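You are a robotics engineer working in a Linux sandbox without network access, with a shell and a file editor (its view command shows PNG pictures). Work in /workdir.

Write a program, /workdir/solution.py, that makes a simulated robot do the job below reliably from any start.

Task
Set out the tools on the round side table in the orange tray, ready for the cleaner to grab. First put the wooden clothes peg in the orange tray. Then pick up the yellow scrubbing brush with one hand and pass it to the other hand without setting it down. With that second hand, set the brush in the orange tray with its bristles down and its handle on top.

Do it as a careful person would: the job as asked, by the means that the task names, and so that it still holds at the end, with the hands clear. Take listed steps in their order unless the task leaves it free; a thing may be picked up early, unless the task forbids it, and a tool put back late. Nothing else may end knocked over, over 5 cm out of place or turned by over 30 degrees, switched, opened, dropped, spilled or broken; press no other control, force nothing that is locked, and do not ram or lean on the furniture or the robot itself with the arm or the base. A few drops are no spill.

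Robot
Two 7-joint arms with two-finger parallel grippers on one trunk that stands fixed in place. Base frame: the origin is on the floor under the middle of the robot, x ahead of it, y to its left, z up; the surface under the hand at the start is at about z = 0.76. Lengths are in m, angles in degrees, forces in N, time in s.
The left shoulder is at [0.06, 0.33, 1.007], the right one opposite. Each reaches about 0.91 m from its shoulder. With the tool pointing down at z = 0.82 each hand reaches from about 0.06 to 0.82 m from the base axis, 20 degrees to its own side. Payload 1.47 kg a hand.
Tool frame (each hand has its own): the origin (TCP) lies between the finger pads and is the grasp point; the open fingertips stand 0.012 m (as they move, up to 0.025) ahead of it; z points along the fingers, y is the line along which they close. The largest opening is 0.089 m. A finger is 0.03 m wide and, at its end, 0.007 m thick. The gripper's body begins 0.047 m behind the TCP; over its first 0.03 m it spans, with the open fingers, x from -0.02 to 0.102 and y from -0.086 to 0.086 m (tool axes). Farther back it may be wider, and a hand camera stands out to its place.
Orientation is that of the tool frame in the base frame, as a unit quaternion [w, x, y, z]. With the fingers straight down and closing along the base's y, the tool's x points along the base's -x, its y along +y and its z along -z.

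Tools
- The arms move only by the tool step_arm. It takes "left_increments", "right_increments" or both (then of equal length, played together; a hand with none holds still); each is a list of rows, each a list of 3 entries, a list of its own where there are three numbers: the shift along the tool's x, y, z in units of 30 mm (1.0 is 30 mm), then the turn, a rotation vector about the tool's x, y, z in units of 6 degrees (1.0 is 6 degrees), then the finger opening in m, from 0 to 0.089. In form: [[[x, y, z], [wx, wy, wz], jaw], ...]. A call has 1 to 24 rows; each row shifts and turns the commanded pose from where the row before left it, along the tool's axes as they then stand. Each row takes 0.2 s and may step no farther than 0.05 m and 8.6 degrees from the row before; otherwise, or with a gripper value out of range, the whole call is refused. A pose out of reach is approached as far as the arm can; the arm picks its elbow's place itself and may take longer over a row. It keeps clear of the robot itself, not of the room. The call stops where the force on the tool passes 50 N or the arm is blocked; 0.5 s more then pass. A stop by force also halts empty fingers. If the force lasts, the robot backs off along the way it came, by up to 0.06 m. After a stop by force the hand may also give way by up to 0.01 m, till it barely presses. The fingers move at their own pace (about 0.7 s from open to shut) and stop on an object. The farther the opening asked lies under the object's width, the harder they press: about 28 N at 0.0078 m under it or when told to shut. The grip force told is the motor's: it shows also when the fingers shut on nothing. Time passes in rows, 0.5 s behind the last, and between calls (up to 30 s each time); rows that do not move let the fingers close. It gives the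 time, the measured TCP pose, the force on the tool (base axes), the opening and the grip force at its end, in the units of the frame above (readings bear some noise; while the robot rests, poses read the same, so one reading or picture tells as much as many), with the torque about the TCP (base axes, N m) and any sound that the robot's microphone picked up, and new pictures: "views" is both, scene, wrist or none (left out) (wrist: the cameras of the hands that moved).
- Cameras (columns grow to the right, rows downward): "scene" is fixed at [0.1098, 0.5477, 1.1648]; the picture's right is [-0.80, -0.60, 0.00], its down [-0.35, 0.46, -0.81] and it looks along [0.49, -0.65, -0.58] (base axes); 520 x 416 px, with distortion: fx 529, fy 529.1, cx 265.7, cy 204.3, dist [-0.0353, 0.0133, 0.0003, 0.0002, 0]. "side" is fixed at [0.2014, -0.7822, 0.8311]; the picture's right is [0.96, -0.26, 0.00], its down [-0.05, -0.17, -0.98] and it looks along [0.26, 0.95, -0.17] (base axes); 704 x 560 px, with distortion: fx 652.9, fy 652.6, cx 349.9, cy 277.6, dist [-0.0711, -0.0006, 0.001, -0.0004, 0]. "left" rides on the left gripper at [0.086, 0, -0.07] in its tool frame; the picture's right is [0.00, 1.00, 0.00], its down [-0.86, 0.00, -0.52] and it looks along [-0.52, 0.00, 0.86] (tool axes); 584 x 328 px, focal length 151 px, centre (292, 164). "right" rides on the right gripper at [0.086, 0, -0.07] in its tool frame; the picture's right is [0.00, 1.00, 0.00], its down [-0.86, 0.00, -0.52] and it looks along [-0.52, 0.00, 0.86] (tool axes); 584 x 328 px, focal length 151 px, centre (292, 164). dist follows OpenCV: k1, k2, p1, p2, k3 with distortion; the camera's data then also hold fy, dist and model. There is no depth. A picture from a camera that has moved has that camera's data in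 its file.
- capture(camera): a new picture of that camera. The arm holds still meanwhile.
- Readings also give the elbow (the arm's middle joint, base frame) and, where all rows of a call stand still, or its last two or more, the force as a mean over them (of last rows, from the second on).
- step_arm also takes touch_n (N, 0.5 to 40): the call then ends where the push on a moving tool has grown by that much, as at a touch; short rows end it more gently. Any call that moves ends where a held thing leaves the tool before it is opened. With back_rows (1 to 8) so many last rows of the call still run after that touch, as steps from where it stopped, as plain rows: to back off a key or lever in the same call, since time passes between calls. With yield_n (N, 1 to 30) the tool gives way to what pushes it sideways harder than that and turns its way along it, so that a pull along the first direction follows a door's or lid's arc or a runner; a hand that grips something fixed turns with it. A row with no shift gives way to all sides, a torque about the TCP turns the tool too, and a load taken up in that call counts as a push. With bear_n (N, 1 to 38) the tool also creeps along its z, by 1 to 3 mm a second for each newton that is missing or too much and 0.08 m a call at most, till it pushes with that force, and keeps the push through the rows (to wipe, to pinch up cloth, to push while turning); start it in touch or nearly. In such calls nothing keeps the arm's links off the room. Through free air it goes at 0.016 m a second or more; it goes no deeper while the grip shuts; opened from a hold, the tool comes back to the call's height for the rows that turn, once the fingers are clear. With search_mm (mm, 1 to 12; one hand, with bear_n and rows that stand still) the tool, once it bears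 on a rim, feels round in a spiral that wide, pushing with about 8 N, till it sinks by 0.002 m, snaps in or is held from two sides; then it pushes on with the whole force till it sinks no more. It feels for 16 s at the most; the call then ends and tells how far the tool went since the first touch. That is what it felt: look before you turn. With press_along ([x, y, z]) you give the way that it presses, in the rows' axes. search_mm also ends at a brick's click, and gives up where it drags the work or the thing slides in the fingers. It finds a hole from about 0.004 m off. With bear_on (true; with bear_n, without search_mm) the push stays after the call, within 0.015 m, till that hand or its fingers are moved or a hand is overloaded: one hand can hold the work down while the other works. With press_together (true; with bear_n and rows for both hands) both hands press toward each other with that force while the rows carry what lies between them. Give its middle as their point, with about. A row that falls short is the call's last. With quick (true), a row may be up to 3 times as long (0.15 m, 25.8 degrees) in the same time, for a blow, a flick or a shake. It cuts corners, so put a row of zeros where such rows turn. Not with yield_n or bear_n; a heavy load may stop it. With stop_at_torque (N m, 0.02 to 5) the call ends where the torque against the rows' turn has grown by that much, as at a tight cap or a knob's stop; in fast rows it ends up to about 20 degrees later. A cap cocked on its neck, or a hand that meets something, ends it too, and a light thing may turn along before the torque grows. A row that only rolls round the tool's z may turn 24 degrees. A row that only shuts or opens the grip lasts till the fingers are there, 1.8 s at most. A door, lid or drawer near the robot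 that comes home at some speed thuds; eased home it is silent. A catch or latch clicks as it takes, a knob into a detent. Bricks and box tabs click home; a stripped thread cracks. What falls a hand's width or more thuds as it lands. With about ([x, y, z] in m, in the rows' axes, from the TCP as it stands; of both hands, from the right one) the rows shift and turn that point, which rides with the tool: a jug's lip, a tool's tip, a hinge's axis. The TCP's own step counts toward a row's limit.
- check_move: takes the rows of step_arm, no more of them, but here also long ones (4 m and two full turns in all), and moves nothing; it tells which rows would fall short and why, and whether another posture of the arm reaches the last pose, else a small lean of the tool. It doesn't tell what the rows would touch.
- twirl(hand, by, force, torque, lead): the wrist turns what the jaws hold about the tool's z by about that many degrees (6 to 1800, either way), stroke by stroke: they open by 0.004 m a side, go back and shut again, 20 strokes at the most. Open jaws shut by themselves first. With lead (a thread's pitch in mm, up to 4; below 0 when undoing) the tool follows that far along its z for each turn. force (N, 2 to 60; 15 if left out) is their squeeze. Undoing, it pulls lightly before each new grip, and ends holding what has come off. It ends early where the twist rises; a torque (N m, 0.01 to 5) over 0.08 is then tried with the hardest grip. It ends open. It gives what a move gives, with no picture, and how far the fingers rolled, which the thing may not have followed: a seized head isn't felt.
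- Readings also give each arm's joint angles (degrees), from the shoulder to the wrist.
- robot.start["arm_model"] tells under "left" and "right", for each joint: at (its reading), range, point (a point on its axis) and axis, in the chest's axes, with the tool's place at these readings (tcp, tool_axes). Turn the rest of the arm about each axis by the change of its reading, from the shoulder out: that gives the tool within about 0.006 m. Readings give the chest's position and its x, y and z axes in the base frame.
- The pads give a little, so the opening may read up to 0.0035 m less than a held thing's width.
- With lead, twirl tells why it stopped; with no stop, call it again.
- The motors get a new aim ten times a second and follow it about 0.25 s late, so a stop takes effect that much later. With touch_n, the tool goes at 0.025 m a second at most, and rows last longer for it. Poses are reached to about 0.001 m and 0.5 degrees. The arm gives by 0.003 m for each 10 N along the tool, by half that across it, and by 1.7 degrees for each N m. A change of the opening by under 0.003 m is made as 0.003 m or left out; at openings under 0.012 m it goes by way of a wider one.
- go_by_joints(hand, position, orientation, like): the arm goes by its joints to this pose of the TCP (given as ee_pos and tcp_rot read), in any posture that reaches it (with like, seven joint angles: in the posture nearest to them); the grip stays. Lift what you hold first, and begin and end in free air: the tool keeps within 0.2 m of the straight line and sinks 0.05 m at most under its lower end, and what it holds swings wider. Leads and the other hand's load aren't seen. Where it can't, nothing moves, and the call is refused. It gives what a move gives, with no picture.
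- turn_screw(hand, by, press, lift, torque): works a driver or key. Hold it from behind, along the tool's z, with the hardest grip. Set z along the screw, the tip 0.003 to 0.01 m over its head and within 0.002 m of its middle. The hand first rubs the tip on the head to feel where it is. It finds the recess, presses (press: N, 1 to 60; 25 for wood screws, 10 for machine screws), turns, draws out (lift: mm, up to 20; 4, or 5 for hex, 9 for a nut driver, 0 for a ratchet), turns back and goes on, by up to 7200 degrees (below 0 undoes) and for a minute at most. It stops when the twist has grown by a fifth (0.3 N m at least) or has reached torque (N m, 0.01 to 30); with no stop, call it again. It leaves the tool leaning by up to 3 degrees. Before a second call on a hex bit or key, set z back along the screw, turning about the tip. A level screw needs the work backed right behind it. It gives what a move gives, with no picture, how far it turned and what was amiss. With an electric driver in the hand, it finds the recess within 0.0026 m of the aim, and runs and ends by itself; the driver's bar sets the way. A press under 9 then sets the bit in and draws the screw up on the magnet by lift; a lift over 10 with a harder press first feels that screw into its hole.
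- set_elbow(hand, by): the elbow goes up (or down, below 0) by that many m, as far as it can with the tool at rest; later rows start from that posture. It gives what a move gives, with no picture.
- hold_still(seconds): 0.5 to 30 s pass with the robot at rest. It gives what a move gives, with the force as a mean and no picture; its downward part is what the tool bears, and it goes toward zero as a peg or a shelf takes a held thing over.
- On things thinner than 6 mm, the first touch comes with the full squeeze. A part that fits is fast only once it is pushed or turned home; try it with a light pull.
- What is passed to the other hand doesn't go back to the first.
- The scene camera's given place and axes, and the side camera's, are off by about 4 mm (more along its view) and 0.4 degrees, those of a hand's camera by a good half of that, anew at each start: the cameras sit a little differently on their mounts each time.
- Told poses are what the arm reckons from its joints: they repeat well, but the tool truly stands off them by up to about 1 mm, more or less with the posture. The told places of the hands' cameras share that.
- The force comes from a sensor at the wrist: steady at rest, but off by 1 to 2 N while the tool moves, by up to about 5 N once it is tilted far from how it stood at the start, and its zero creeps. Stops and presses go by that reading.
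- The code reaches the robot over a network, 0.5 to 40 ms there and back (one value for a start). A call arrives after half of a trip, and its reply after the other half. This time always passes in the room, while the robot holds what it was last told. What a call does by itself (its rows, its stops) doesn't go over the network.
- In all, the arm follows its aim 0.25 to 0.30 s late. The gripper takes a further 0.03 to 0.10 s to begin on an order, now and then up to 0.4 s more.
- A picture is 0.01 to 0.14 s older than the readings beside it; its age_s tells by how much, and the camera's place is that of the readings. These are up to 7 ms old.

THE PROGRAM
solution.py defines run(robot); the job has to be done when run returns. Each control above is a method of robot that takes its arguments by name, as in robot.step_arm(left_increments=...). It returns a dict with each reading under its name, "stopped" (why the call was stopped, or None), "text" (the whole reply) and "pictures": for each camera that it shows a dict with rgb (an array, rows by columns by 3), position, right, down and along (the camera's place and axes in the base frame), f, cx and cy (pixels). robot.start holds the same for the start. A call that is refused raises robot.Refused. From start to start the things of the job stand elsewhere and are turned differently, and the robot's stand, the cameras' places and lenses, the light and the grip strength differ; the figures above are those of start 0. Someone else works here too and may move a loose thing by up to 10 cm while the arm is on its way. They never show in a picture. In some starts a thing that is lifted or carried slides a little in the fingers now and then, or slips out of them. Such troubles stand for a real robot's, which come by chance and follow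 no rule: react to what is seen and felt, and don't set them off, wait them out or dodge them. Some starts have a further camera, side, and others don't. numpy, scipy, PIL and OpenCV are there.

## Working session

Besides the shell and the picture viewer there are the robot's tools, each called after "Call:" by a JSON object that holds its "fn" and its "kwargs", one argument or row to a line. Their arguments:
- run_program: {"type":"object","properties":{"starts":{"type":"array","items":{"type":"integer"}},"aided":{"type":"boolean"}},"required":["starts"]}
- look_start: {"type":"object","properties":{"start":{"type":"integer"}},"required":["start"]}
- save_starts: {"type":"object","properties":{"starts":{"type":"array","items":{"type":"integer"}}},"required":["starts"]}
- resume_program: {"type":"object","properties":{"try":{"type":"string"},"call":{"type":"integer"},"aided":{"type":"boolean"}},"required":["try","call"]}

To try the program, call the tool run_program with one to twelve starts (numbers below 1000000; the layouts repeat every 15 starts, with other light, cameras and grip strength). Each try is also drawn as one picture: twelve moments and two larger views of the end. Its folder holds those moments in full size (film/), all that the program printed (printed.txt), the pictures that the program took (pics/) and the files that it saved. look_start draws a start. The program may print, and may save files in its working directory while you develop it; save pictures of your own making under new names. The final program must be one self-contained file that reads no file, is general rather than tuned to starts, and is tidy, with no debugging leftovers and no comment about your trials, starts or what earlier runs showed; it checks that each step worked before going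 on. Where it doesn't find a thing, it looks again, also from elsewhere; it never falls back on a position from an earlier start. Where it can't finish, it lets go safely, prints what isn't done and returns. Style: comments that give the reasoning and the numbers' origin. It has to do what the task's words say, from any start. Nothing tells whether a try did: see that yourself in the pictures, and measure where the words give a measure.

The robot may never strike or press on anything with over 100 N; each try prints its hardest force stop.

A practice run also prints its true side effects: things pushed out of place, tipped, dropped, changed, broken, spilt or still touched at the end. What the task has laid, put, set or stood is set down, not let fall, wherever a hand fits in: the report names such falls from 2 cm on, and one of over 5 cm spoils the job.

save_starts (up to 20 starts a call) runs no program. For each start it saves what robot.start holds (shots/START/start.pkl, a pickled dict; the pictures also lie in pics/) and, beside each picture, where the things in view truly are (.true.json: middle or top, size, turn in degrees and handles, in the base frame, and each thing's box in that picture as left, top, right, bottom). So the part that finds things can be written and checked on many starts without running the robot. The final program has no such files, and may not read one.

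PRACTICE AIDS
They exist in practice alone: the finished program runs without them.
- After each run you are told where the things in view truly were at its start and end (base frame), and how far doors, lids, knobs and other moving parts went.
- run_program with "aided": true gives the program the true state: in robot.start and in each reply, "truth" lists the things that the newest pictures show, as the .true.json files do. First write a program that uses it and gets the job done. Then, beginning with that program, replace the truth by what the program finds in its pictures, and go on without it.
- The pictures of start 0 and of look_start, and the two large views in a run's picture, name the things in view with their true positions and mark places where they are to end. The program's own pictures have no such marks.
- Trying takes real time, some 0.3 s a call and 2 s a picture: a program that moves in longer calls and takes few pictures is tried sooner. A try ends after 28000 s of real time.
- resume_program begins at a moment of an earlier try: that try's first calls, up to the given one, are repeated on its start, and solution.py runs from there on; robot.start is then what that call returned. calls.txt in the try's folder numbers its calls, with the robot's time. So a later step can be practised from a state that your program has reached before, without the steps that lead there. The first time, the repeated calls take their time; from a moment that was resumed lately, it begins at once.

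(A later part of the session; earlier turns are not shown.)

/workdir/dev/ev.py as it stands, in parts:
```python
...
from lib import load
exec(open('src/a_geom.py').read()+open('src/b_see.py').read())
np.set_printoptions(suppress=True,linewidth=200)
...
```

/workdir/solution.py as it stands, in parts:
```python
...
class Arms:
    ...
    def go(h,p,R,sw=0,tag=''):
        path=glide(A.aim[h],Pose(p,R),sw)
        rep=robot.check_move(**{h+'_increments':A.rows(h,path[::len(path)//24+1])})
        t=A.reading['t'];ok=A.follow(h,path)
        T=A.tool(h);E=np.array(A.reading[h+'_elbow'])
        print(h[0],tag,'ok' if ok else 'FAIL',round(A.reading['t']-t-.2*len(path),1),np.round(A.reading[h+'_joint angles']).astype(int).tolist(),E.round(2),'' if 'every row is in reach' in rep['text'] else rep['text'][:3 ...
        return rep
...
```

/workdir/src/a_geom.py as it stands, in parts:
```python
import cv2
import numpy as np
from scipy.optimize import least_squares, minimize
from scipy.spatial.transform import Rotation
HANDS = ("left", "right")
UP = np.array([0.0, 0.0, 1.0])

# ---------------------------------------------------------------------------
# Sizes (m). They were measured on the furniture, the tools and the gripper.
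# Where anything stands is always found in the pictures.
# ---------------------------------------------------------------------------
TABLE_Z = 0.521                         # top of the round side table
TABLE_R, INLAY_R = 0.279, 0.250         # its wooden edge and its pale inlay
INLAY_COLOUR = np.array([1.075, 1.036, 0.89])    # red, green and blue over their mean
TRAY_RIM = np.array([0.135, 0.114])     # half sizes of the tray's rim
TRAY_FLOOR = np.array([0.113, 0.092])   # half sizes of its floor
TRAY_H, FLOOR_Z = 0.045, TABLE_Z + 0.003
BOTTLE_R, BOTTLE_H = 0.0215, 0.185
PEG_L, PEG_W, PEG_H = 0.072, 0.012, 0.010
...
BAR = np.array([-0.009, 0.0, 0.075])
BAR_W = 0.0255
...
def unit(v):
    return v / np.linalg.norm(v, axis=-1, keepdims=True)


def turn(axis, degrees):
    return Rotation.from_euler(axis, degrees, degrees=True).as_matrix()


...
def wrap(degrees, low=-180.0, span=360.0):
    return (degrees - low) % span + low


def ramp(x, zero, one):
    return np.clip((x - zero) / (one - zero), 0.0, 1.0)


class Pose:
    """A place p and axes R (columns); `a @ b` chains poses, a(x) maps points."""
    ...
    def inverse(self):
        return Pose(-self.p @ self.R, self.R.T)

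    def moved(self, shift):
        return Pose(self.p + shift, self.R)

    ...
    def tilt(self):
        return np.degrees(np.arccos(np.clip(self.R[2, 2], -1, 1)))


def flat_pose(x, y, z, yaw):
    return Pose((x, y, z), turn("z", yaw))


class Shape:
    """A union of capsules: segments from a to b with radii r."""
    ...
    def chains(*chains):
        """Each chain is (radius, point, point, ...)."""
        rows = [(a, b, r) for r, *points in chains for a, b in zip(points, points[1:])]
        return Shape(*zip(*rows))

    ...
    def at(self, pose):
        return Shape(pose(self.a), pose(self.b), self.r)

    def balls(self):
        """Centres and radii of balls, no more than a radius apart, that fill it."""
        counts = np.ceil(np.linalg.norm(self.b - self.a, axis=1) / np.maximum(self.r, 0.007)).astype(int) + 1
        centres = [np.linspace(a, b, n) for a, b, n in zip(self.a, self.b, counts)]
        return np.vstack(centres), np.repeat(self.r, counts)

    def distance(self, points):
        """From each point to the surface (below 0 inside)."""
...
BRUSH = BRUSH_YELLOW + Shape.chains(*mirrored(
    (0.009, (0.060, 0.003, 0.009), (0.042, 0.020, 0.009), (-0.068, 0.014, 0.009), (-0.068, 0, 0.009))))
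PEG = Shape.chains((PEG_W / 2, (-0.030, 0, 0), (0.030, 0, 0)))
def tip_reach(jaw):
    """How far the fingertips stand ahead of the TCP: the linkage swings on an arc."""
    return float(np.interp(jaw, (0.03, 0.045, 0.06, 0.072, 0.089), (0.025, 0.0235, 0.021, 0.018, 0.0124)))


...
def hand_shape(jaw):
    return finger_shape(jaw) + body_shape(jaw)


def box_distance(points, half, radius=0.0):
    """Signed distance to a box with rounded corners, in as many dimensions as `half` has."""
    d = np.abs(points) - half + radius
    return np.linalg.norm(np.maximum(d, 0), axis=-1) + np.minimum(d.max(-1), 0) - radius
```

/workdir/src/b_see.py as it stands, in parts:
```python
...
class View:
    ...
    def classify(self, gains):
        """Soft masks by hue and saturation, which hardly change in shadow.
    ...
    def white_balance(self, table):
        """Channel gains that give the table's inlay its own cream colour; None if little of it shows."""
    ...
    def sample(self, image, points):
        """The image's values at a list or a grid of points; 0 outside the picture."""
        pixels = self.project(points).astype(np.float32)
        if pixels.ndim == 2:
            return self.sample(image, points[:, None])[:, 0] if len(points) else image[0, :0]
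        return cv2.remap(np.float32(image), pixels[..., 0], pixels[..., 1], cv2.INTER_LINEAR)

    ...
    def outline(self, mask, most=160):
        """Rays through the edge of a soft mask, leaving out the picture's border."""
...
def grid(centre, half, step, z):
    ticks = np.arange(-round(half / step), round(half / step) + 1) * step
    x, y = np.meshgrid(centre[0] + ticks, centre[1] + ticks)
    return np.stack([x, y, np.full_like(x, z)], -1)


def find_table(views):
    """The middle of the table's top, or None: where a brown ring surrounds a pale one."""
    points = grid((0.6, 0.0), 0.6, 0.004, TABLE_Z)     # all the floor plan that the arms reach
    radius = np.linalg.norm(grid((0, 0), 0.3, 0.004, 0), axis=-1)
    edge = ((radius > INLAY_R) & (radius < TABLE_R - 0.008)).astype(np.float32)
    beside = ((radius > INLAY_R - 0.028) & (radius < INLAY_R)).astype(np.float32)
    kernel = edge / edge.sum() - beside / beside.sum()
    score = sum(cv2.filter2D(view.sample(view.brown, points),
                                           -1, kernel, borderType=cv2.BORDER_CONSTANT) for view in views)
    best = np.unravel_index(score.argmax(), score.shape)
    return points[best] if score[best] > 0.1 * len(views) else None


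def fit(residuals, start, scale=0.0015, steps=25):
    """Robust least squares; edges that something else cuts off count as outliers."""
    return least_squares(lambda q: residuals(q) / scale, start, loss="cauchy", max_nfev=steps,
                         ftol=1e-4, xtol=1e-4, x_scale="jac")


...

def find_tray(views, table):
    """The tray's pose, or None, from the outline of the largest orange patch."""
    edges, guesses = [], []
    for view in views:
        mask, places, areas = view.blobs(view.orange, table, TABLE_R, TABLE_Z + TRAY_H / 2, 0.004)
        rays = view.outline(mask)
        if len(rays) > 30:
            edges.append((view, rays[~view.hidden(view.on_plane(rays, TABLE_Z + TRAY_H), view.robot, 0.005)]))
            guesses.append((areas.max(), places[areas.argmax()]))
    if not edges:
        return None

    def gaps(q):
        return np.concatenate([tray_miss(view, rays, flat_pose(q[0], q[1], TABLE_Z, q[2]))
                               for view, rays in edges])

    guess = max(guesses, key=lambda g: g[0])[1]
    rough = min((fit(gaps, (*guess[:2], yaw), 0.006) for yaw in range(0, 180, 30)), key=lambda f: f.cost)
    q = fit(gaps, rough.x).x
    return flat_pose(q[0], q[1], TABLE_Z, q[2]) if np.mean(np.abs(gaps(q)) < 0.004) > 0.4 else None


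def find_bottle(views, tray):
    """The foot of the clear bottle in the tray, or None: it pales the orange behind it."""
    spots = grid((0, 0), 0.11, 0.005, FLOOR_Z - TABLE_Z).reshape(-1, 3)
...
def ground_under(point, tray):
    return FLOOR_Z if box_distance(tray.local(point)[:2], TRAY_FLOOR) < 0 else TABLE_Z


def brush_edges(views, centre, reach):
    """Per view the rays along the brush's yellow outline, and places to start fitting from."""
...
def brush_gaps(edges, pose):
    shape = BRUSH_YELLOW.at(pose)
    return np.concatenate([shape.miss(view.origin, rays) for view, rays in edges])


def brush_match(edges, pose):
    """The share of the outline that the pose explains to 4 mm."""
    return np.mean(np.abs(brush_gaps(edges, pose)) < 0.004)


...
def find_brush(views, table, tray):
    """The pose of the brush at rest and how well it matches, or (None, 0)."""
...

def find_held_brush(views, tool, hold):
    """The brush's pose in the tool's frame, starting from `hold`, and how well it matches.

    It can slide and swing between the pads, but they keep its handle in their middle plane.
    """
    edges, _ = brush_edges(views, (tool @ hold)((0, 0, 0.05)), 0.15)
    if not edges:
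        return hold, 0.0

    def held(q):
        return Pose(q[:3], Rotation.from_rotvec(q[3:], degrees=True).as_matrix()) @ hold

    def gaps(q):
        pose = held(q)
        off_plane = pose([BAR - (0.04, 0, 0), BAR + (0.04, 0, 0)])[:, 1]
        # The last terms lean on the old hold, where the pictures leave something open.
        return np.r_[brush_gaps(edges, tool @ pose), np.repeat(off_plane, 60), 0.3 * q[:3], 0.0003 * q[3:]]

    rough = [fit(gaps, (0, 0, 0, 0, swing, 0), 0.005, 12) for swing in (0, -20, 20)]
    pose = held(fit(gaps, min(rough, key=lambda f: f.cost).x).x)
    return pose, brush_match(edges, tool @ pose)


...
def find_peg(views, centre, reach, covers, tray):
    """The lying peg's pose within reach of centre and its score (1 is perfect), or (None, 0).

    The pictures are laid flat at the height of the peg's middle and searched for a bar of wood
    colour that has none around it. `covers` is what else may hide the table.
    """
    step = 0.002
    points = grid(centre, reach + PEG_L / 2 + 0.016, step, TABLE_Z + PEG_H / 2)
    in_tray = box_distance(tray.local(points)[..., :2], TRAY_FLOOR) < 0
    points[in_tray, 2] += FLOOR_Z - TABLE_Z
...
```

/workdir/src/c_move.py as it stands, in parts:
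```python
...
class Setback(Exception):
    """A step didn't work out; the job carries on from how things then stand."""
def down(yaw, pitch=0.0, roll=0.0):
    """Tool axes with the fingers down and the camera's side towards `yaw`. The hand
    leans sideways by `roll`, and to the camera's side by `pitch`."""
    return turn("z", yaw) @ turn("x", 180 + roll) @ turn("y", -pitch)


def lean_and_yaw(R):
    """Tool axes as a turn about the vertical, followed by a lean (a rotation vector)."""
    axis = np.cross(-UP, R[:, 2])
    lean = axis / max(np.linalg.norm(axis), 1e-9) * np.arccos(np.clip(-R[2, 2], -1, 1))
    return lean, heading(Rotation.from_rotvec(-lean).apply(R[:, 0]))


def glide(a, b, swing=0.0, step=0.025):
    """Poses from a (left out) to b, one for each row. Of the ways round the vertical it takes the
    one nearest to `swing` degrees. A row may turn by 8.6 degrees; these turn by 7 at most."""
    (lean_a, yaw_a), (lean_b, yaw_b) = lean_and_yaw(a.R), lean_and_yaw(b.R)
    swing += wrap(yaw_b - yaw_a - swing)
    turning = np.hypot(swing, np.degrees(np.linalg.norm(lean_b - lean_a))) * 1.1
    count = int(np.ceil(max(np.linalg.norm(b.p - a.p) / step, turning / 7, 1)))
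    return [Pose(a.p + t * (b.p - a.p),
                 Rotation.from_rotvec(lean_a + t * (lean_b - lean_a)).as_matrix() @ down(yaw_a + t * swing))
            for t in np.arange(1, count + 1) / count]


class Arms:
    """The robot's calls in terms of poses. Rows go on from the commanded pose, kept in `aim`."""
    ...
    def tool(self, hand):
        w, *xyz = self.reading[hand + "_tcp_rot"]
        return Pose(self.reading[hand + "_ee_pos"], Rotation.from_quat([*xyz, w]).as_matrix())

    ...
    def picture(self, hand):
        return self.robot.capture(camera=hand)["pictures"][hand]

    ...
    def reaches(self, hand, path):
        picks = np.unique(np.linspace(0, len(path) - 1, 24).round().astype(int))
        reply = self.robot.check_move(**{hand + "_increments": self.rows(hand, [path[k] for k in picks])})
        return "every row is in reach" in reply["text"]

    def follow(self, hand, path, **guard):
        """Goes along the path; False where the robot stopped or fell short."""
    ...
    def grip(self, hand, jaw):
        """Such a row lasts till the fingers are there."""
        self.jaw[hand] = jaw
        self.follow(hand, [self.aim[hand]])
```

```bash
cd /workdir && cat runs/007_start3/log.txt | cut -c1-330
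```

```text
l  ok 0.6 [45, -27, -24, 162, -15, 44, -145] [0.01 0.41 1.29]  
r  ok 0.6 [-6, 17, 35, 119, -13, 47, -143] [ 0.19 -0.31  1.27]  
r rest ok 1.8 [-92, 71, 102, 155, -71, 78, -153] [ 0.1  -0.6   1.11]  
l rest ok 0.8 [51, -11, -43, 153, -13, 36, -176] [0.08 0.37 1.3 ]  
{'stopped': None, 'text': 'every row is in reach', 'every row is in reach': '', 'truth': [{'name': 'clothes peg', 'centre': [0.429, 0.042, 0.526], 'size': [0.072, 0.012, 0.01], 'yaw': -94.0, 'tilt': 0, 'foot_top_z': [0.521, 0.531]}, {'name': 'orange tray', 'top': [0.589, 0.175, 0.524], 'size': [0.226, 0.184], 'yaw': -57.0}, {'na
r hub ok 1.4 [-21, 78, 69, 108, -85, 66, -97] [ 0.35 -0.39  1.05]  
r 205 0 ok 0.8 [-21, 79, 69, 108, -85, 67, -122] [ 0.35 -0.39  1.04]  
r 205 10 ok 1.4 [-24, 76, 67, 115, -97, 59, -113] [ 0.34 -0.41  1.06]  
r 205 20 ok 0.6 [-27, 75, 65, 121, -112, 55, -102] [ 0.34 -0.42  1.06]  
r 205 30 ok 0.6 [-28, 74, 63, 126, -128, 53, -90] [ 0.34 -0.43  1.06]  
r 205 45 ok 0.6 [-30, 77, 60, 132, -154, 59, -75] [ 0.33 -0.44  1.05]  
r hub ok 0.8 [-22, 81, 71, 108, -87, 69, -96] [ 0.35 -0.39  1.04]  
r 220 0 ok 0.6 [-22, 82, 71, 108, -88, 70, -136] [ 0.35 -0.39  1.03]  
r 220 10 ok 0.6 [-27, 81, 69, 115, -98, 61, -130] [ 0.34 -0.42  1.04]  
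r 220 20 ok 0.6 [-32, 81, 67, 121, -112, 54, -122] [ 0.33 -0.44  1.03]  
r 220 30 ok 0.8 [-36, 82, 65, 126, -129, 49, -112] [ 0.33 -0.46  1.02]  
r 220 45 ok 0.6 [-42, 89, 61, 130, -157, 47, -101] [ 0.31 -0.49  0.99]  
r hub ok 0.6 [-24, 88, 76, 108, -93, 76, -96] [ 0.35 -0.4   1.  ]  
r 235 0 ok 0.6 [-24, 87, 75, 108, -92, 75, -151] [ 0.35 -0.4   1.01]  
r 235 10 ok 0.8 [-31, 89, 74, 115, -102, 66, -148] [ 0.34 -0.44  1.  ]  
r 235 20 ok 0.6 [-37, 90, 71, 121, -112, 57, -144] [ 0.32 -0.47  0.99]  
r 235 30 ok 0.6 [-43, 93, 68, 125, -126, 49, -140] [ 0.31 -0.49  0.97]  
r 235 45 ok 0.6 [-51, 101, 62, 126, -147, 38, -135] [ 0.27 -0.52  0.93]  
r hub ok 0.7 [-26, 94, 79, 108, -97, 81, -97] [ 0.35 -0.41  0.98]  
r 250 0 ok 0.6 [-25, 91, 78, 108, -95, 79, -166] [ 0.35 -0.41  0.99]  
r 250 10 ok 0.7 [-33, 94, 77, 114, -102, 70, -166] [ 0.33 -0.44  0.97]  
r 250 20 ok 0.6 [-39, 94, 73, 120, -108, 58, -165] [ 0.32 -0.48  0.97]  
r 250 30 ok 0.8 [-43, 93, 67, 122, -114, 43, -164] [ 0.31 -0.49  0.97]  
r 250 45 ok 0.6 [-45, 92, 58, 120, -128, 21, -155] [ 0.3  -0.51  0.97]  
r hub ok 0.6 [-22, 82, 72, 108, -88, 70, -96] [ 0.35 -0.39  1.03]  
r 135 0 ok 0.6 [-19, 82, 72, 108, -88, 70, -48] [ 0.35 -0.38  1.03]  
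r 135 20 ok 0.6 [-7, 75, 67, 107, -94, 80, -36] [ 0.35 -0.32  1.06]  
r 135 40 ok 0.6 [8, 73, 60, 102, -98, 94, -28] [ 0.34 -0.25  1.07]  
r 90 0 ok 0.8 [-20, 83, 72, 108, -88, 71, -3] [ 0.35 -0.38  1.03]  
r 90 20 ok 0.6 [-2, 80, 69, 93, -81, 89, -3] [ 0.35 -0.29  1.04]  
r 90 40 ok 0.6 [17, 83, 62, 70, -78, 107, -7] [ 0.33 -0.2   1.02]  
r 45 0 ok 0.6 [-19, 81, 71, 108, -87, 69, 42] [ 0.35 -0.38  1.04]  
r 45 20 ok 0.7 [-4, 84, 71, 86, -71, 88, 32] [ 0.36 -0.3   1.02]  
r 45 40 ok 0.6 [18, 90, 66, 48, -60, 111, 18] [ 0.32 -0.2   0.99]  
r hub ok 0.7 [-24, 86, 74, 108, -91, 74, -46] [ 0.35 -0.4   1.01]  
r rest ok 0.7 [-90, 79, 102, 154, -74, 86, -150] [ 0.11 -0.62  1.07]  
l 220 -45 ok 0.7 [164, -67, -137, 93, -4, 57, -122] [0.34 0.37 1.09]  
l 220 -60 ok 0.6 [163, -78, -135, 81, 0, 71, -126] [0.35 0.38 1.03]  
l 220 -70 ok 0.8 [163, -86, -133, 71, 2, 81, -128] [0.35 0.38 0.99]  
l 235 -45 ok 0.8 [158, -64, -136, 106, 2, 42, -116] [0.33 0.4  1.1 ]  
l 235 -60 ok 0.6 [154, -74, -133, 97, 6, 53, -124] [0.34 0.42 1.05]  
l 235 -70 ok 0.7 [152, -82, -132, 90, 8, 62, -127] [0.34 0.43 1.01]  
l 250 -45 ok 0.8 [155, -62, -134, 116, 9, 26, -113] [0.33 0.41 1.11]  
l 250 -60 ok 0.7 [146, -74, -130, 110, 12, 35, -123] [0.32 0.46 1.06]  
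l 250 -70 ok 0.7 [143, -82, -129, 105, 12, 43, -127] [0.32 0.47 1.02]  
l place 250 -45 ok 0.7 [143, -62, -138, 106, 4, 44, -120] [0.3  0.47 1.11]  
l place 250 -60 ok 0.7 [138, -73, -135, 96, 7, 56, -126] [0.3  0.5  1.05]  
l place 270 -45 ok 0.8 [137, -60, -134, 119, 14, 23, -115] [0.28 0.49 1.12]  
l place 270 -60 ok 0.8 [128, -72, -130, 114, 16, 31, -125] [0.27 0.53 1.06]  
l place 290 -45 ok 0.6 [131, -64, -128, 130, 24, -2, -113] [0.27 0.51 1.11]  
l place 290 -60 ok 0.6 [118, -80, -123, 128, 18, 4, -123] [0.24 0.57 1.03]  
l place 303 -45 ok 0.6 [128, -72, -122, 134, 27, -20, -111] [0.27 0.53 1.07]  
l place 303 -60 ok 0.6 [113, -90, -121, 134, 13, -16, -120] [0.22 0.58 0.98]  
l rest ok 0.6 [67, -16, -60, 153, -23, 37, -133] [0.08 0.4  1.3 ]  
```

```bash
cd /workdir && python3 - <<'EOF'
import re
s=open('src/a_geom.py').read()
s=s.replace('''import cv2
import numpy as np
''','''import heapq
from collections import namedtuple
from contextlib import contextmanager
from itertools import islice, product

import cv2
import numpy as np
''')
open('src/a_geom.py','w').write(s)
s=open('src/b_see.py').read()
s=s.replace('''    score = sum(cv2.filter2D(view.sample(view.brown, points),
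                                           -1, kernel, borderType=cv2.BORDER_CONSTANT) for view in views)''','''    score = sum(cv2.filter2D(view.sample(view.brown, points), -1, kernel, borderType=cv2.BORDER_CONSTANT)
                for view in views)''')
s=s.replace('''def find_tray(views, table):
    """The tray's pose, or None, from the outline of the largest orange patch."""''','''def find_tray(views, table, known=None):
    """The tray's pose, or None, from the outline of the large orange patches.

    A known pose stands unless another is plainly better: hands often hide much of the outline.
    """''')
s=s.replace('''    q = fit(gaps, rough.x).x
    return flat_pose(q[0], q[1], TABLE_Z, q[2]) if np.mean(np.abs(gaps(q)) < 0.004) > 0.4 else None
''','''    q = fit(gaps, rough.x).x
    share = np.mean(np.abs(gaps(q)) < 0.004)
    if known is not None and np.mean(np.abs(gaps((*known.p[:2], known.yaw()))) < 0.010) > share - 0.2:
        return known
    return flat_pose(q[0], q[1], TABLE_Z, q[2]) if share > 0.4 else None
''')
s=s.replace('''def find_held_brush(''','''def refit_brush(views, pose):
    """The brush's pose after a shift and turn on the table from `pose`, and how well it matches."""
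    edges, _ = brush_edges(views, pose((0, 0, 0.05)), 0.15)
    if not edges:
        return pose, 0.0

    def shifted(q):
        return Pose(pose.p + (q[0], q[1], 0), turn("z", q[2]) @ pose.R)

    best = shifted(fit(lambda q: brush_gaps(edges, shifted(q)), (0, 0, 0), 0.003).x)
    return best, brush_match(edges, best)


def find_held_brush(''')
s=s.replace('''and its score (1 is perfect), or (None, 0).''','''that fits best, and its score (1 is perfect).''').replace('"""The lying peg\'s pose within reach of centre that','"""The lying peg\'s pose within reach of centre that')
open('src/b_see.py','w').write(s)
s=open('src/c_move.py').read()
s=s.replace('''def glide(a, b, swing=0.0, step=0.025):
    """Poses from a (left out) to b, one for each row. Of the ways round the vertical it takes the
    one nearest to `swing` degrees. A row may turn by 8.6 degrees; these turn by 7 at most."""
    (lean_a, yaw_a), (lean_b, yaw_b) = lean_and_yaw(a.R), lean_and_yaw(b.R)
    swing += wrap(yaw_b - yaw_a - swing)
''','''def glide(a, b, wrist_end=None, step=0.025):
    """Poses from a (left out) to b, one for each row, turning the way that doesn't pass the yaw
    `wrist_end`, else the short way. A row may turn by 8.6 degrees; these turn by 7 at most."""
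    (lean_a, yaw_a), (lean_b, yaw_b) = lean_and_yaw(a.R), lean_and_yaw(b.R)
    swing = wrap(yaw_b - yaw_a) if wrist_end is None else wrap(yaw_b, wrist_end) - wrap(yaw_a, wrist_end)
''')
open('src/c_move.py','w').write(s)
EOF
cat > src/d_plan.py <<'EOF'


# ---------------------------------------------------------------------------
# What is where, and ways that keep clear of it
# ---------------------------------------------------------------------------
# The counter overhangs the side table. Its boxes are given from the floor under the
# table's middle, with x towards the counter, whose edge runs at 45 degrees to the robot.
ROOM_AXES = turn("z", -45)
FURNITURE = np.array([
    [(0.087, -0.390, 0.735), (0.900, 0.390, 0.760)],       # the counter's top
    [(0.126, -0.350, 0.670), (0.900, 0.350, 0.760)],       # its apron
    [(0.126, -0.330, 0.000), (0.190, -0.275, 0.760)],      # its front legs
    [(0.126, 0.275, 0.000), (0.190, 0.330, 0.760)],
    [(-0.900, 0.340, 0.000), (0.900, 0.900, 2.000)]])      # the wall
ROOMY = 0.010       # room to spare beyond the margins; the cameras place things to about 0.003

# From the arm's joints: where the elbows tend to stand over the table, and the yaw at
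# which the camera then faces the forearm. There the last joint's range ends.
ELBOW = {"left": (0.32, 0.45, 1.02), "right": (0.32, -0.45, 1.00)}
WRIST_END = {"left": 105, "right": 262}

# A way in: from `entry` the tool goes straight to `goal`, with the fingers `jaw` apart.
Dock = namedtuple("Dock", "cost entry goal jaw")


def other(hand):
    return HANDS[hand == "left"]


class Thing:
    def __init__(self, name, shape):
        self.name, self.shape = name, shape
        self.pose, self.seen = None, False      # where it last lay; whether the last look showed it
        self.hand = self.hold = self.width = None       # its holder, its pose in that tool's frame
        self.placed = False


class Scene:
    """What the pictures have shown so far."""

    def __init__(self, arms):
        self.arms = arms
        self.table = self.tray = self.bottle = None
        self.things = self.peg, self.brush = Thing("peg", PEG), Thing("brush", BRUSH)
        self.gains = {}

    def load(self, hand):
        return next((thing for thing in self.things if thing.hand == hand), None)

    def pose_of(self, thing):
        return self.arms.tool(thing.hand) @ thing.hold if thing.hand else thing.pose

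    def covers(self):
        """What may hide the peg, beside the hands."""
        known = self.pose_of(self.brush)
        return self.arms.shape("left") if known is None else BRUSH.at(known)

    def views(self, *hands):
        robot = self.arms.shape("left") + self.arms.shape("right")
        views = [View(hand, self.arms.picture(hand), robot, self.gains.get(hand, (1, 1, 1))) for hand in hands]
        if self.table is None:
            self.table = find_table(views)
        for view in views:
            if self.table is not None and view.hand not in self.gains:
                gains = view.white_balance(self.table)
                if gains is not None:
                    self.gains[view.hand] = gains
                    view.classify(gains)
        return views

    def look(self, *hands):
        """Takes in all that these hands' cameras show. What they don't show is taken to be where it was."""
        views = self.views(*hands)
        if self.table is None:
            return
        tray = find_tray(views, self.table, self.tray)
        if tray is not None and (tray is not self.tray or self.bottle is None):
            self.tray, self.bottle = tray, find_bottle(views, tray)
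        if self.tray is None:
            return
        brush, peg = self.brush, self.peg
        if brush.hand:
            hold, match = find_held_brush(views, self.arms.tool(brush.hand), brush.hold)
            brush.seen = match > BRUSH_MATCH
            brush.hold = hold if brush.seen else brush.hold
        else:
            pose, match = find_brush(views, self.table, self.tray)
            brush.seen = match > BRUSH_MATCH
            brush.pose = pose if brush.seen else brush.pose
        if not peg.hand:
            pose, score = find_peg(views, self.table, TABLE_R, self.covers(), self.tray)
            peg.seen = score > PEG_SCORE
            peg.pose = pose if peg.seen else peg.pose

    def still_there(self, hand, thing):
        """Whether a close look shows the thing within 6 mm and 8 degrees of where it lay."""
        views = self.views(hand)
        if thing is self.peg:
            pose, score = find_peg(views, thing.pose.p, 0.03, self.covers(), self.tray)
            seen = score > PEG_SCORE
        else:
            pose, match = refit_brush(views, thing.pose)
            seen = match > BRUSH_MATCH
        return seen and alike(pose, thing.pose, 0.006, 8)

    def gaps(self, hand, points):
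        """From each point to the nearest thing that the hand mustn't touch, less a margin for that thing."""
        local = (points - self.table * (1, 1, 0)) @ ROOM_AXES
        gaps = [box_distance(local - (low + high) / 2, (high - low) / 2) - 0.008 for low, high in FURNITURE]
        if self.tray is not None:
            local = self.tray.local(points)
            wall = np.array([TRAY_RIM[0] - TRAY_FLOOR[0], TRAY_H]) / 2      # half its section, flare included
            section = np.c_[box_distance(local[:, :2], TRAY_FLOOR, 0.01), local[:, 2]]
            gaps.append(box_distance(section - wall, wall) - 0.002)
        if self.bottle is not None:
            # It is hard to see and easy to knock over, and its spray head may point any way.
            foot = self.bottle
            gaps.append(Shape.chains((BOTTLE_R, foot, foot + 0.12 * UP),
                                     (0.036, foot + 0.14 * UP, foot + (BOTTLE_H - 0.025) * UP)).distance(points) - 0.012)
        rest = self.arms.shape(other(hand))
        for thing in self.things:
            if thing.hand != hand and self.pose_of(thing) is not None:
                rest += thing.shape.at(self.pose_of(thing))
        return np.min([*gaps, rest.distance(points) - 0.002], axis=0)


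def alike(a, b, metres, degrees):
    """Whether two poses of a long thing agree, whichever end of it counts as the front."""
    return np.linalg.norm(a.p - b.p) < metres and abs(wrap(a.yaw() - b.yaw(), -90, 180)) < degrees


def arm_balls(hand, pose):
    """The wrist's housing and the forearm: they begin 0.247 behind the TCP, 0.076 towards the elbow."""
    towards = unit(pose.local(ELBOW[hand]) * (1, 1, 0) + 1e-9)
    wrist = pose(0.076 * towards + (0, 0, -0.247))
    return wrist + np.outer((0, 0.06, 0.12, 0.18, 0.24), unit(ELBOW[hand] - wrist)), (0.062, 0.055, 0.05, 0.05, 0.05)


def wrist_cost(hand, pose):
    """Next to nothing, but near the end of the last joint's range."""
    spare = abs(wrap(lean_and_yaw(pose.R)[1] - WRIST_END[hand]))
    return np.inf if spare < 10 else 3 * ramp(spare, 35, 10)


class Mover:
    """Plans and makes the hands' moves through free air."""

    def __init__(self, arms, scene):
        self.arms, self.scene = arms, scene

    def body(self, hand, jaw=None):
        """The hand and what it holds, as balls in the tool's frame."""
        shape, load = hand_shape(self.arms.width(hand) if jaw is None else jaw), self.scene.load(hand)
        return (shape + load.shape.at(load.hold) if load else shape).balls()

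    def clearance(self, hand, poses, body):
        arm = [arm_balls(hand, pose) for pose in poses]
        points = np.vstack([pose(body[0]) for pose in poses] + [centres for centres, _ in arm])
        radii = np.concatenate([body[1]] * len(poses) + [radii for _, radii in arm])
        # Fingers and loads are meant to come close to the table, so it only mustn't be cut into.
        depth = (points[:, 2] - radii).min() - TABLE_Z
        return min((self.scene.gaps(hand, points) - radii).min(), depth if depth < -0.002 else np.inf)

    def route(self, hand, goal):
        """The shortest clear path, or None. It may rise, and draw away from the counter, at either end."""
        start, body = self.arms.aim[hand], self.body(hand)

        def exits(end):
            """Poses near an end, each with the room that the rest of the way has to keep."""
            near = min(self.clearance(hand, [end], body), ROOMY) - 0.002
            found = [(end, near)]
            for up, away in product((0, 0.02, 0.045, 0.09, 0.16, 0.25), (0, 0.06, 0.14)):
                via = end.moved(up * UP - away * ROOM_AXES[:, 0])
                if up + away and self.clearance(hand, [via], body) >= ROOMY \
                        and self.clearance(hand, glide(end, via, step=0.015), body) >= near:
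                    found.append((via, ROOMY - 0.002))
            return found

        def length(pair):
            (a, room_a), (b, room_b) = pair
            legs = np.linalg.norm(np.diff([start.p, a.p, b.p, goal.p], axis=0), axis=1)
            # A tight spot is better left by an exit than by the whole way being as tight.
            return legs.sum() + 10 * (ROOMY - min(room_a, room_b)) * min(legs[1] / 0.1, 1)

        for (a, room_a), (b, room_b) in sorted(product(exits(start), exits(goal)), key=length):
            middle = glide(a, b, WRIST_END[hand])
            if self.clearance(hand, middle, body) >= min(room_a, room_b):
                return (glide(start, a) if a is not start else []) + middle + (glide(b, goal) if b is not goal else [])
        return None

    def best_docks(self, hand, docks):
        """The clear docks, the cheapest first, where lack of room costs too."""
        docks, bodies = list(docks), {}
        queue = [(dock.cost + wrist_cost(hand, dock.goal), False, k) for k, dock in enumerate(docks)]
        heapq.heapify(queue)
        while queue and queue[0][0] < np.inf:
            cost, rated, k = heapq.heappop(queue)
            dock = docks[k]
            if rated:
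                yield dock
                continue
            if dock.jaw not in bodies:
                bodies[dock.jaw] = self.body(hand, dock.jaw)
            room = self.clearance(hand, [dock.entry, *glide(dock.entry, dock.goal)], bodies[dock.jaw])
            if room >= 0:
                heapq.heappush(queue, (cost + 6 * ramp(room, ROOMY, 0) ** 2, True, k))

    def approach(self, hand, docks):
        """Goes to the entry of the best dock that there is a way to, and returns that dock."""
        for dock in islice(self.best_docks(hand, docks), 20):
            path = self.route(hand, dock.entry)
            if path and self.arms.reaches(hand, path + [dock.goal]):
                if not self.arms.follow(hand, path):
                    raise Setback(f"the {hand} hand stopped on its way")
                return dock
        raise Setback(f"the {hand} hand finds no clear way")

    def travel(self, hand, *poses):
        """Goes to the first of these poses that it can."""
        self.approach(hand, [Dock(k, pose, pose, self.arms.width(hand)) for k, pose in enumerate(poses)])
EOF
python3 - <<'EOF'
s=open('/workdir/src/b_see.py').read()
s=s.replace('''# ---------------------------------------------------------------------------
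class View:''','''# ---------------------------------------------------------------------------
# The least that counts as seen. A brush in plain view matches about 0.9. A peg scores
# 0.6 and more; the table's wooden edge and other look-alikes stay under 0.35.
BRUSH_MATCH, PEG_SCORE = 0.6, 0.45


class View:''')
open('/workdir/src/b_see.py','w').write(s)
EOF
cat > src/e_job.py <<'EOF'


# ---------------------------------------------------------------------------
# Grips and places
# ---------------------------------------------------------------------------
HOVER = 0.09            # a grip is entered from this far back, where the camera has the whole thing in view
CARRY = 0.04            # loads stay low, so that one that slips out doesn't fall far
GRIP_OFFSET = 0.025     # from the handle's middle: the first hand leaves room for the second
MEETING_YAW = 235       # at the hand-over the brush points from the tray's side to the right arm's


def grip_dock(cost, R, point, jaw):
    return Dock(cost, Pose(point - HOVER * R[:, 2], R), Pose(point, R), jaw)


def turn_cost(hand, R, yaw):
    """One for half a turn from this yaw."""
    return abs(wrap(lean_and_yaw(R)[1], WRIST_END[hand]) - wrap(yaw, WRIST_END[hand])) / 180


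def peg_grips(hand, peg, yaw_now):
    """Across the peg where the fingers fit beside it, else from end to end."""
    across = [(0.5 * (offset != 0) + 0.5 * (jaw < 0.04), 0, offset, jaw, PEG_W)
              for offset in (0, -0.015, 0.015) for jaw in (0.04, 0.028)]
    for (cost, skew, offset, jaw, width), side, pitch in product(
            across + [(2.0, 90, 0, 0.089, PEG_L)], (0, 180), (0, -10, 10, -20, 20, -30, 30, -40, -50, -60)):
        R = down(peg.yaw() + skew + side, pitch)
        # A leaning hand pinches with the lower corner of its 0.03 wide pads, which
        # is to end 2.5 mm over the ground once they have closed.
        pinch = R @ (0.011 * np.sign(pitch) * ramp(abs(pitch), 0, 25), 0, tip_reach(width) - 0.003)
        corner = R @ (0.015 * np.sign(pitch), 0, tip_reach(width))
        point = peg((offset, 0, 0)) - (*pinch[:2], corner[2] + PEG_H / 2 - 0.0025)
        yield grip_dock(cost + abs(pitch) / 20 + turn_cost(hand, R, yaw_now), R, point, jaw)


def first_grips(brush):
    """The right hand takes one half of the handle, with its camera and its lean to that end."""
    for end, pitch, roll, jaw in product((1, -1), (15, 25, 35, 45, 60, 5), (0, 15, -15, 30, -30, 45, -45), (0.06, 0.045)):
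        R = brush.R @ down(90 - 90 * end, pitch, roll)
        cost = abs(pitch - 15) / 20 + abs(roll) / 8 + (jaw < 0.06) + turn_cost("right", R, MEETING_YAW)
        yield grip_dock(cost, R, brush(BAR + (end * GRIP_OFFSET, 0, 0)), jaw)


def held_end(hold):
    """Which end of the brush the holding hand's camera is at: 1 for the nose."""
    return np.sign(hold.R[0, 0])


def meetings(table, hold, jaw):
    """The brush level and low over the open part of the table, between the tray and the counter."""
    for x, y, rise, twist in product((-0.135, -0.16, -0.11), (-0.065, -0.04, -0.09), (0, 0.03, 0.08), (0, -15, -30, 12)):
        yaw = MEETING_YAW + twist + 90 - 90 * held_end(hold)
        pose = flat_pose(table[0] + x, table[1] + y, TABLE_Z + CARRY + rise, yaw) @ hold.inverse()
        yield Dock(40 * np.hypot(x + 0.135, y + 0.065) + 50 * rise + abs(twist) / 10, pose, pose, jaw)


def second_grips(brush, hold):
    """The left hand takes the other half. It leans far back with its camera on top, so that
    the two hands make a V. The pads are 0.03 wide; 0.055 and more apart they don't meet."""
    end = held_end(hold)
    taken = end * (hold.inverse().p - BAR)[0]
    for gap, pitch in product((0.060, 0.055, 0.066), (55, 48, 62, 70)):
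        if gap - taken < 0.054:         # the handle's end
            R = brush.R @ down(90 - 90 * end, -pitch)
            yield grip_dock(100 * abs(gap - 0.060) + abs(pitch - 55) / 15, R,
                            brush(BAR + (end * (taken - gap), 0, 0)), 0.06)


def middle_grips(hand, brush, yaw_now):
    """For a brush that has already been passed on."""
    for side, offset, pitch, roll, jaw in product((0, 180), (0, -0.025, 0.025), (0, -15, 15, -30, 30, -45, -60),
                                                  (0, 20, -20, 40, -40), (0.06, 0.045)):
        R = brush.R @ down(side, pitch, roll)
        cost = 20 * abs(offset) + abs(pitch) / 20 + abs(roll) / 8 + (jaw < 0.06) + turn_cost(hand, R, yaw_now)
        yield grip_dock(cost, R, brush(BAR + (offset, 0, 0)), jaw)


def release_jaw(thing):
    return min(thing.width + 0.02, 0.089)


def place_dock(cost, thing, pose, rise):
    goal = pose @ thing.hold.inverse()
    return Dock(cost, goal.moved(rise * UP), goal, release_jaw(thing))


def tray_places(scene, thing, yaw_now):
    """The peg goes along the tray's long side that the bottle is on, at the other end.
    That leaves the rest of the floor to the brush."""
    tray = scene.tray
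    side = (1, 1) if scene.bottle is None else np.sign(tray.local(scene.bottle)[:2])
    best, z = ((-0.045, 0.055), PEG_H / 2) if thing is scene.peg else ((0, -0.025), 0)
    for dx, dy, skew in product(np.arange(-3, 4) * 0.012, np.arange(-3, 4) * 0.01, range(0, 360, 15)):
        x, y, _ = tray((*(np.multiply(best, side) + (dx, dy)), 0))
        dock = place_dock(0, thing, flat_pose(x, y, FLOOR_Z + z, tray.yaw() + skew), TRAY_H + 0.015)
        yield dock._replace(cost=50 * np.hypot(dx, dy) + abs(wrap(skew, -90, 180)) / 30
                            + 3 * turn_cost(thing.hand, dock.goal.R, yaw_now))


def table_places(scene, thing):
    """Any free place on the table, the nearer the better."""
    now = scene.pose_of(thing)
    for x, y, _ in grid(scene.table, 0.18, 0.03, 0).reshape(-1, 3):
        if np.hypot(x - scene.table[0], y - scene.table[1]) < 0.19:
            z = ground_under((x, y, 0), scene.tray) + (PEG_H / 2 if thing is scene.peg else 0)
            yield place_dock(10 * np.hypot(x - now.p[0], y - now.p[1]), thing, flat_pose(x, y, z, now.yaw()), 0.03)


# ---------------------------------------------------------------------------
# The job
# ---------------------------------------------------------------------------
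# Out of the other hand's way and over the counter's height, with the cameras facing the table.
REST = {"left": Pose((0.45, 0.29, 0.84), down(165)), "right": Pose((0.45, -0.29, 0.84), down(205))}
# Further places to look from: (x, y, z) from the middle of the table's top, yaw and pitch.
LOOKOUTS = (((-0.14, 0.00, 0.20), 180, 0), ((-0.10, 0.13, 0.22), 150, 0), ((-0.17, -0.07, 0.17), 140, 25),
            ((-0.05, 0.16, 0.27), 215, 0), ((-0.20, 0.00, 0.22), 30, 0))
SETBACKS = 15


class Job:
    def __init__(self, robot):
        self.arms = Arms(robot)
        self.scene = Scene(self.arms)
        self.mover = Mover(self.arms, self.scene)
        self.passed = False

    def yaw(self, hand):
        return lean_and_yaw(self.arms.aim[hand].R)[1]

    def get_ready(self):
        """Finds the table. Till then the hands keep over the counter's height, where the air is free."""
        arms = self.arms
        for hand in HANDS:
            start = arms.aim[hand]
            high = start.moved(max(REST[hand].p[2] - start.p[2], 0) * UP)
            arms.follow(hand, glide(start, high) + glide(high, REST[hand], WRIST_END[hand]))
        for shift in ((0, 0, 0), (0.1, -0.1, 0.05), (-0.05, -0.15, 0.1)):
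            if any(shift):
                arms.follow("left", glide(arms.aim["left"], REST["left"].moved(shift)))
            self.scene.look(*HANDS)
            if self.scene.tray is not None:
                return
            self.scene.table = None
        raise Setback("the table with the tray isn't in view")

    def park(self, hand):
        if np.linalg.norm(self.arms.aim[hand].p - REST[hand].p) > 0.01:
            self.mover.travel(hand, REST[hand], REST[hand].moved((-0.06, 0, 0.06)))

    def find(self, hand, thing):
        """Looks for a lying thing, if need be from other places too."""
        self.scene.look(*HANDS)
        for offset, yaw, pitch in LOOKOUTS:
            if thing.seen:
                return
            pose = Pose(self.scene.table + offset, down(yaw, pitch))
            try:
                self.mover.travel(hand, pose, pose.moved(0.08 * UP))
            except Setback:
                continue
            self.scene.look(hand)
        if not thing.seen:
            raise Setback(f"the {thing.name} isn't in view")

    def check_loads(self):
        """A thing that has slipped out lets the fingers shut."""
        for thing in self.scene.things:
            if thing.hand and self.arms.width(thing.hand) < 0.5 * min(thing.width, 0.02):
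                thing.hand, thing.pose, thing.seen = None, None, False
                raise Setback(f"the {thing.name} slipped out")

    @contextmanager
    def inside(self, hand, dock):
        """After a setback between a dock's entry and its goal, the hand goes back the way it came."""
        try:
            yield
        except Setback:
            if not self.scene.load(hand) and self.arms.jaw[hand] < dock.jaw:
                self.arms.grip(hand, dock.jaw)
            self.arms.follow(hand, glide(self.arms.aim[hand], dock.entry))
            raise

    def feel_in(self, hand, goal):
        """Goes the last of the way slowly. The force reading wanders by 2 N; at twice that it stops."""
        self.arms.follow(hand, glide(self.arms.aim[hand], goal, step=0.005), touch_n=4)
        if np.linalg.norm(self.arms.tool(hand).p - goal.p) > 0.004:
            raise Setback(f"the {hand} hand met something on its way in")

    def close_on(self, hand, thing, width):
        self.arms.grip(hand, 0.0)
        if abs(self.arms.width(hand) - width) > 0.006:
            raise Setback(f"the {hand} hand missed the {thing.name}")

    def grips(self, hand, thing):
        if thing is self.scene.peg:
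            return peg_grips(hand, thing.pose, self.yaw(hand))
        return middle_grips(hand, thing.pose, self.yaw(hand)) if self.passed else first_grips(thing.pose)

    def pick(self, hand, thing):
        arms, scene = self.arms, self.scene
        self.park(other(hand))
        self.find(hand, thing)
        from_afar = thing.pose
        self.mover.approach(hand, self.grips(hand, thing))
        scene.look(hand)
        if not thing.seen or not alike(thing.pose, from_afar, 0.015, 15):
            raise Setback(f"the {thing.name} isn't where it was")
        dock = self.mover.approach(hand, self.grips(hand, thing))       # the same, set right by the closer look
        arms.grip(hand, dock.jaw)
        with self.inside(hand, dock):
            # It is looked at once more before the fingers pass its sides, and before they close.
            for pose in (dock.goal.moved(-0.04 * dock.goal.R[:, 2]), dock.goal):
                self.feel_in(hand, pose)
                if not scene.still_there(hand, thing):
                    raise Setback(f"the {thing.name} has moved")
            self.close_on(hand, thing, BAR_W if thing is scene.brush else PEG_L if dock.jaw > PEG_L else PEG_W)
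        thing.hand, thing.hold, thing.width = hand, arms.tool(hand).inverse() @ thing.pose, arms.width(hand)
        arms.follow(hand, glide(arms.aim[hand], arms.aim[hand].moved(0.012 * UP)))

    def pass_brush(self):
        arms, scene, brush = self.arms, self.scene, self.scene.brush
        scene.look(*HANDS)
        self.mover.approach("right", meetings(scene.table, brush.hold, brush.width))
        self.check_loads()
        arms.grip("left", 0.06)
        # It may have slid on the way, so the left hand aims anew from each look.
        for _ in range(2):
            scene.look(*HANDS)
            dock = self.mover.approach("left", second_grips(scene.pose_of(brush), brush.hold))
            self.check_loads()
        with self.inside("left", dock):
            self.feel_in("left", dock.goal)
            self.check_loads()
            self.close_on("left", brush, BAR_W)
        brush.hold = arms.tool("left").inverse() @ scene.pose_of(brush)
        brush.hand, brush.width, self.passed = "left", arms.width("left"), True
        self.let_go("right", 0.06)

    def let_go(self, hand, jaw):
        self.arms.grip(hand, jaw)
        aim = self.arms.aim[hand]
        self.arms.follow(hand, glide(aim, aim.moved(-HOVER * aim.R[:, 2])))

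    def set_down(self, thing, places):
        """Lowers the thing till the ground bears it, and lets go."""
        arms, hand = self.arms, thing.hand
        for _ in range(2):
            self.scene.look(*HANDS)
            dock = self.mover.approach(hand, places())
            self.check_loads()
        with self.inside(hand, dock):
            # Short rows keep the push small. A thing that hangs askew touches early, and
            # is pushed a little harder to lay it flat.
            for newtons in (3, 8):
                arms.follow(hand, glide(arms.aim[hand], dock.goal.moved(-0.012 * UP), step=0.003), touch_n=newtons)
                self.check_loads()
                if arms.tool(hand).p[2] < dock.goal.p[2] + 0.005:
                    break
            if arms.tool(hand).p[2] > dock.goal.p[2] + 0.018:
                raise Setback(f"the {thing.name} met something over the ground")
        thing.pose, thing.hand = self.scene.pose_of(thing), None
        self.let_go(hand, dock.jaw)

    def lies_in_tray(self, thing):
        ends = self.scene.tray.local(thing.pose([(-0.03, 0, 0), (0.03, 0, 0)]))
        return thing.pose.tilt() < 15 and (box_distance(ends[:, :2], TRAY_FLOOR) < 0.003).all()

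    def put_in_tray(self, thing):
        hand = thing.hand
        self.park(other(hand))
        self.check_loads()
        self.set_down(thing, lambda: tray_places(self.scene, thing, self.yaw(hand)))
        thing.placed = True

    def step(self):
        """Does what comes next; False when all is done."""
        scene = self.scene
        if scene.tray is None:
            self.get_ready()
        self.check_loads()
        for thing in scene.things:
            if thing.placed and not thing.checked:
                self.find("left", thing)
                thing.placed = thing.checked = self.lies_in_tray(thing)
        thing = next((thing for thing in scene.things if not thing.placed), None)
        if thing is None:
            return False
        if thing.hand is None:
            self.pick("left" if thing is scene.peg or self.passed else "right", thing)
        elif thing.hand == "right":
            self.pass_brush()
        else:
            self.put_in_tray(thing)
        return True

    def run(self):
        for _ in range(SETBACKS):
            try:
                while self.step():
                    pass
                break
            except Setback as setback:
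                print(f"Trying again: {setback}.")
        for hand in HANDS:
            self.park(hand)
        print([(thing.name, thing.placed) for thing in self.scene.things])


def run(robot):
    Job(robot).run()
EOF
sed -i 's/        self.placed = False/        self.placed = self.checked = False/' src/d_plan.py
cat > dev/hooks.py <<'EOF'

# ---- dev hooks
import time as _time, pickle as _pk, traceback as _tb
_LOG=open('log.txt','w');_ST={'t':0,'truth':{},'n':0};_SH=[]
def _log(*a): print(f"{_ST['t']:6.1f}",*a,file=_LOG,flush=True)
def _f(p): return 'None' if p is None else f"{(p.p*1000).round().astype(int).tolist()} y{p.yaw():.0f} t{p.tilt():.0f}"
def _tf(p):
    l,y=lean_and_yaw(p.R);return f"{(p.p*1000).round().astype(int).tolist()} y{y%360:.0f} l{np.degrees(np.linalg.norm(l)):.0f}"
def _err(name,p):
    t=_ST['truth'].get(name)
    if t is None or p is None:return _f(p)
    c=p((0,0,.042)) if 'brush' in name else p.p
    return f"err{((c-t['centre'])*1000).round().astype(int).tolist()} y{wrap(p.yaw()-t['yaw'],*((-180,360) if 'brush' in name else (-90,180))):.0f} t{p.tilt():.0f}/{t['tilt']}"
class _Rob:
    def __init__(s,r): s.r=r;s.start=r.start;s.Refused=r.Refused;s.note(r.start)
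    def note(s,d):
        _ST['t']=d.get('t',_ST['t'])
        for t in d.get('truth',[]):
            if t['name'] in('clothes peg','scrubbing brush','plastic tray','spray bottle'):_ST['truth'][t['name']]=t
    def __getattr__(s,n):
        def call(**k):
            d=getattr(s.r,n)(**k);s.note(d);_ST['n']+=1
            if n=='check_move':
                if 'every row is in reach' not in d['text']:_log('  check',d['text'][:260])
            elif n!='capture':
                h='left' if 'left_increments' in k or k.get('hand')=='left' else 'right'
                w,*x=d[h+'_tcp_rot'];P=Pose(d[h+'_ee_pos'],Rotation.from_quat([*x,w]).as_matrix())
                snd=[l for l in d['text'].split('\n') if 'sound' in l or 'heard' in l]
                _log(f"  #{_ST['n']}",h[0],len(k.get(h+'_increments',[])),_tf(P),'w',round(d[h+'_grip_width']*1000,1),'F',np.round(d[h+'_wrist_force']).astype(int).tolist(),np.round(d[h+'_joint angles']).astype(int).tolist(),'e',round(d[h+'_elbow'][2],2),(d['stopped'] or '')[:130],*snd)
            return d
        return call
def _wrapf(name,fmt):
    f=globals()[name]
    def g(*a,**k):
        r=f(*a,**k);_log('   ',name,''.join(v.hand[0] for v in a[0]),fmt(r,a));return r
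    globals()[name]=g
_wrapf('find_peg',lambda r,a:f"{_err('clothes peg',r[0])} s{r[1]:.2f}")
_wrapf('find_brush',lambda r,a:f"{_err('scrubbing brush',r[0])} m{r[1]:.2f}")
_wrapf('refit_brush',lambda r,a:f"{_err('scrubbing brush',r[0])} m{r[1]:.2f}")
_wrapf('find_held_brush',lambda r,a:f"{_err('scrubbing brush',a[1]@r[0])} m{r[1]:.2f} was {_err('scrubbing brush',a[1]@a[2])}")
_wrapf('find_tray',lambda r,a:'same' if len(a)>2 and r is a[2] else _err('plastic tray',r))
_wrapf('find_bottle',lambda r,a:r if r is None else _err('spray bottle',Pose(r)))
_wrapf('find_table',lambda r,a:r)
def _wrapm(cls,name):
    f=getattr(cls,name)
    def g(s,*a,**k):
        _log(name,*[getattr(x,'name',x) for x in a if isinstance(x,(str,Thing))])
        try:return f(s,*a,**k)
        except Setback as e:_log('SETBACK',e);raise
    setattr(cls,name,g)
for _n in('pick','pass_brush','put_in_tray'):_wrapm(Job,_n)
_ap=Mover.approach
def _approach(s,hand,docks):
    t=_time.process_time();d=_ap(s,hand,docks)
    _log('  dock',hand[0],f"c{d.cost:.1f}",_tf(d.goal),'jaw',round(d.jaw,3),'room',round(1000*s.clearance(hand,[d.entry,*glide(d.entry,d.goal)],s.body(hand,d.jaw))),f"cpu{_time.process_time()-t:.1f}");return d
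Mover.approach=_approach
_vw=Scene.views
def _views(s,*hands):
    pics={};pf=s.arms.picture
    def pic(h):pics[h]=pf(h);return pics[h]
    s.arms.picture=pic;v=_vw(s,*hands);del s.arms.picture
    rd={k:x for k,x in s.arms.reading.items() if k not in('pictures','text','truth')}
    P=lambda p:None if p is None else (p.p,p.R)
    _SH.append(dict(rd,pictures=pics,truth=dict(_ST['truth']),gains=dict(s.gains),table=s.table,tray=P(s.tray),things=[(t.hand,P(t.hold),P(t.pose)) for t in s.things]))
    _log('  view',len(_SH)-1);return v
Scene.views=_views
_run=run
def run(robot):
    try:_run(_Rob(robot))
    finally:_pk.dump(_SH,open('views.pkl','wb'))
EOF
cat > dev/build.sh <<'EOF'
cd /workdir; if [ "$1" = final ]; then cat src/*.py > solution.py; else cat src/*.py dev/hooks.py > solution.py; fi; python3 -m py_compile solution.py; rm -rf __pycache__
EOF
sh dev/build.sh; df -h /workdir | tail -1
```

```text
/dev/vda        252G  1.8G   80G   3% /
```

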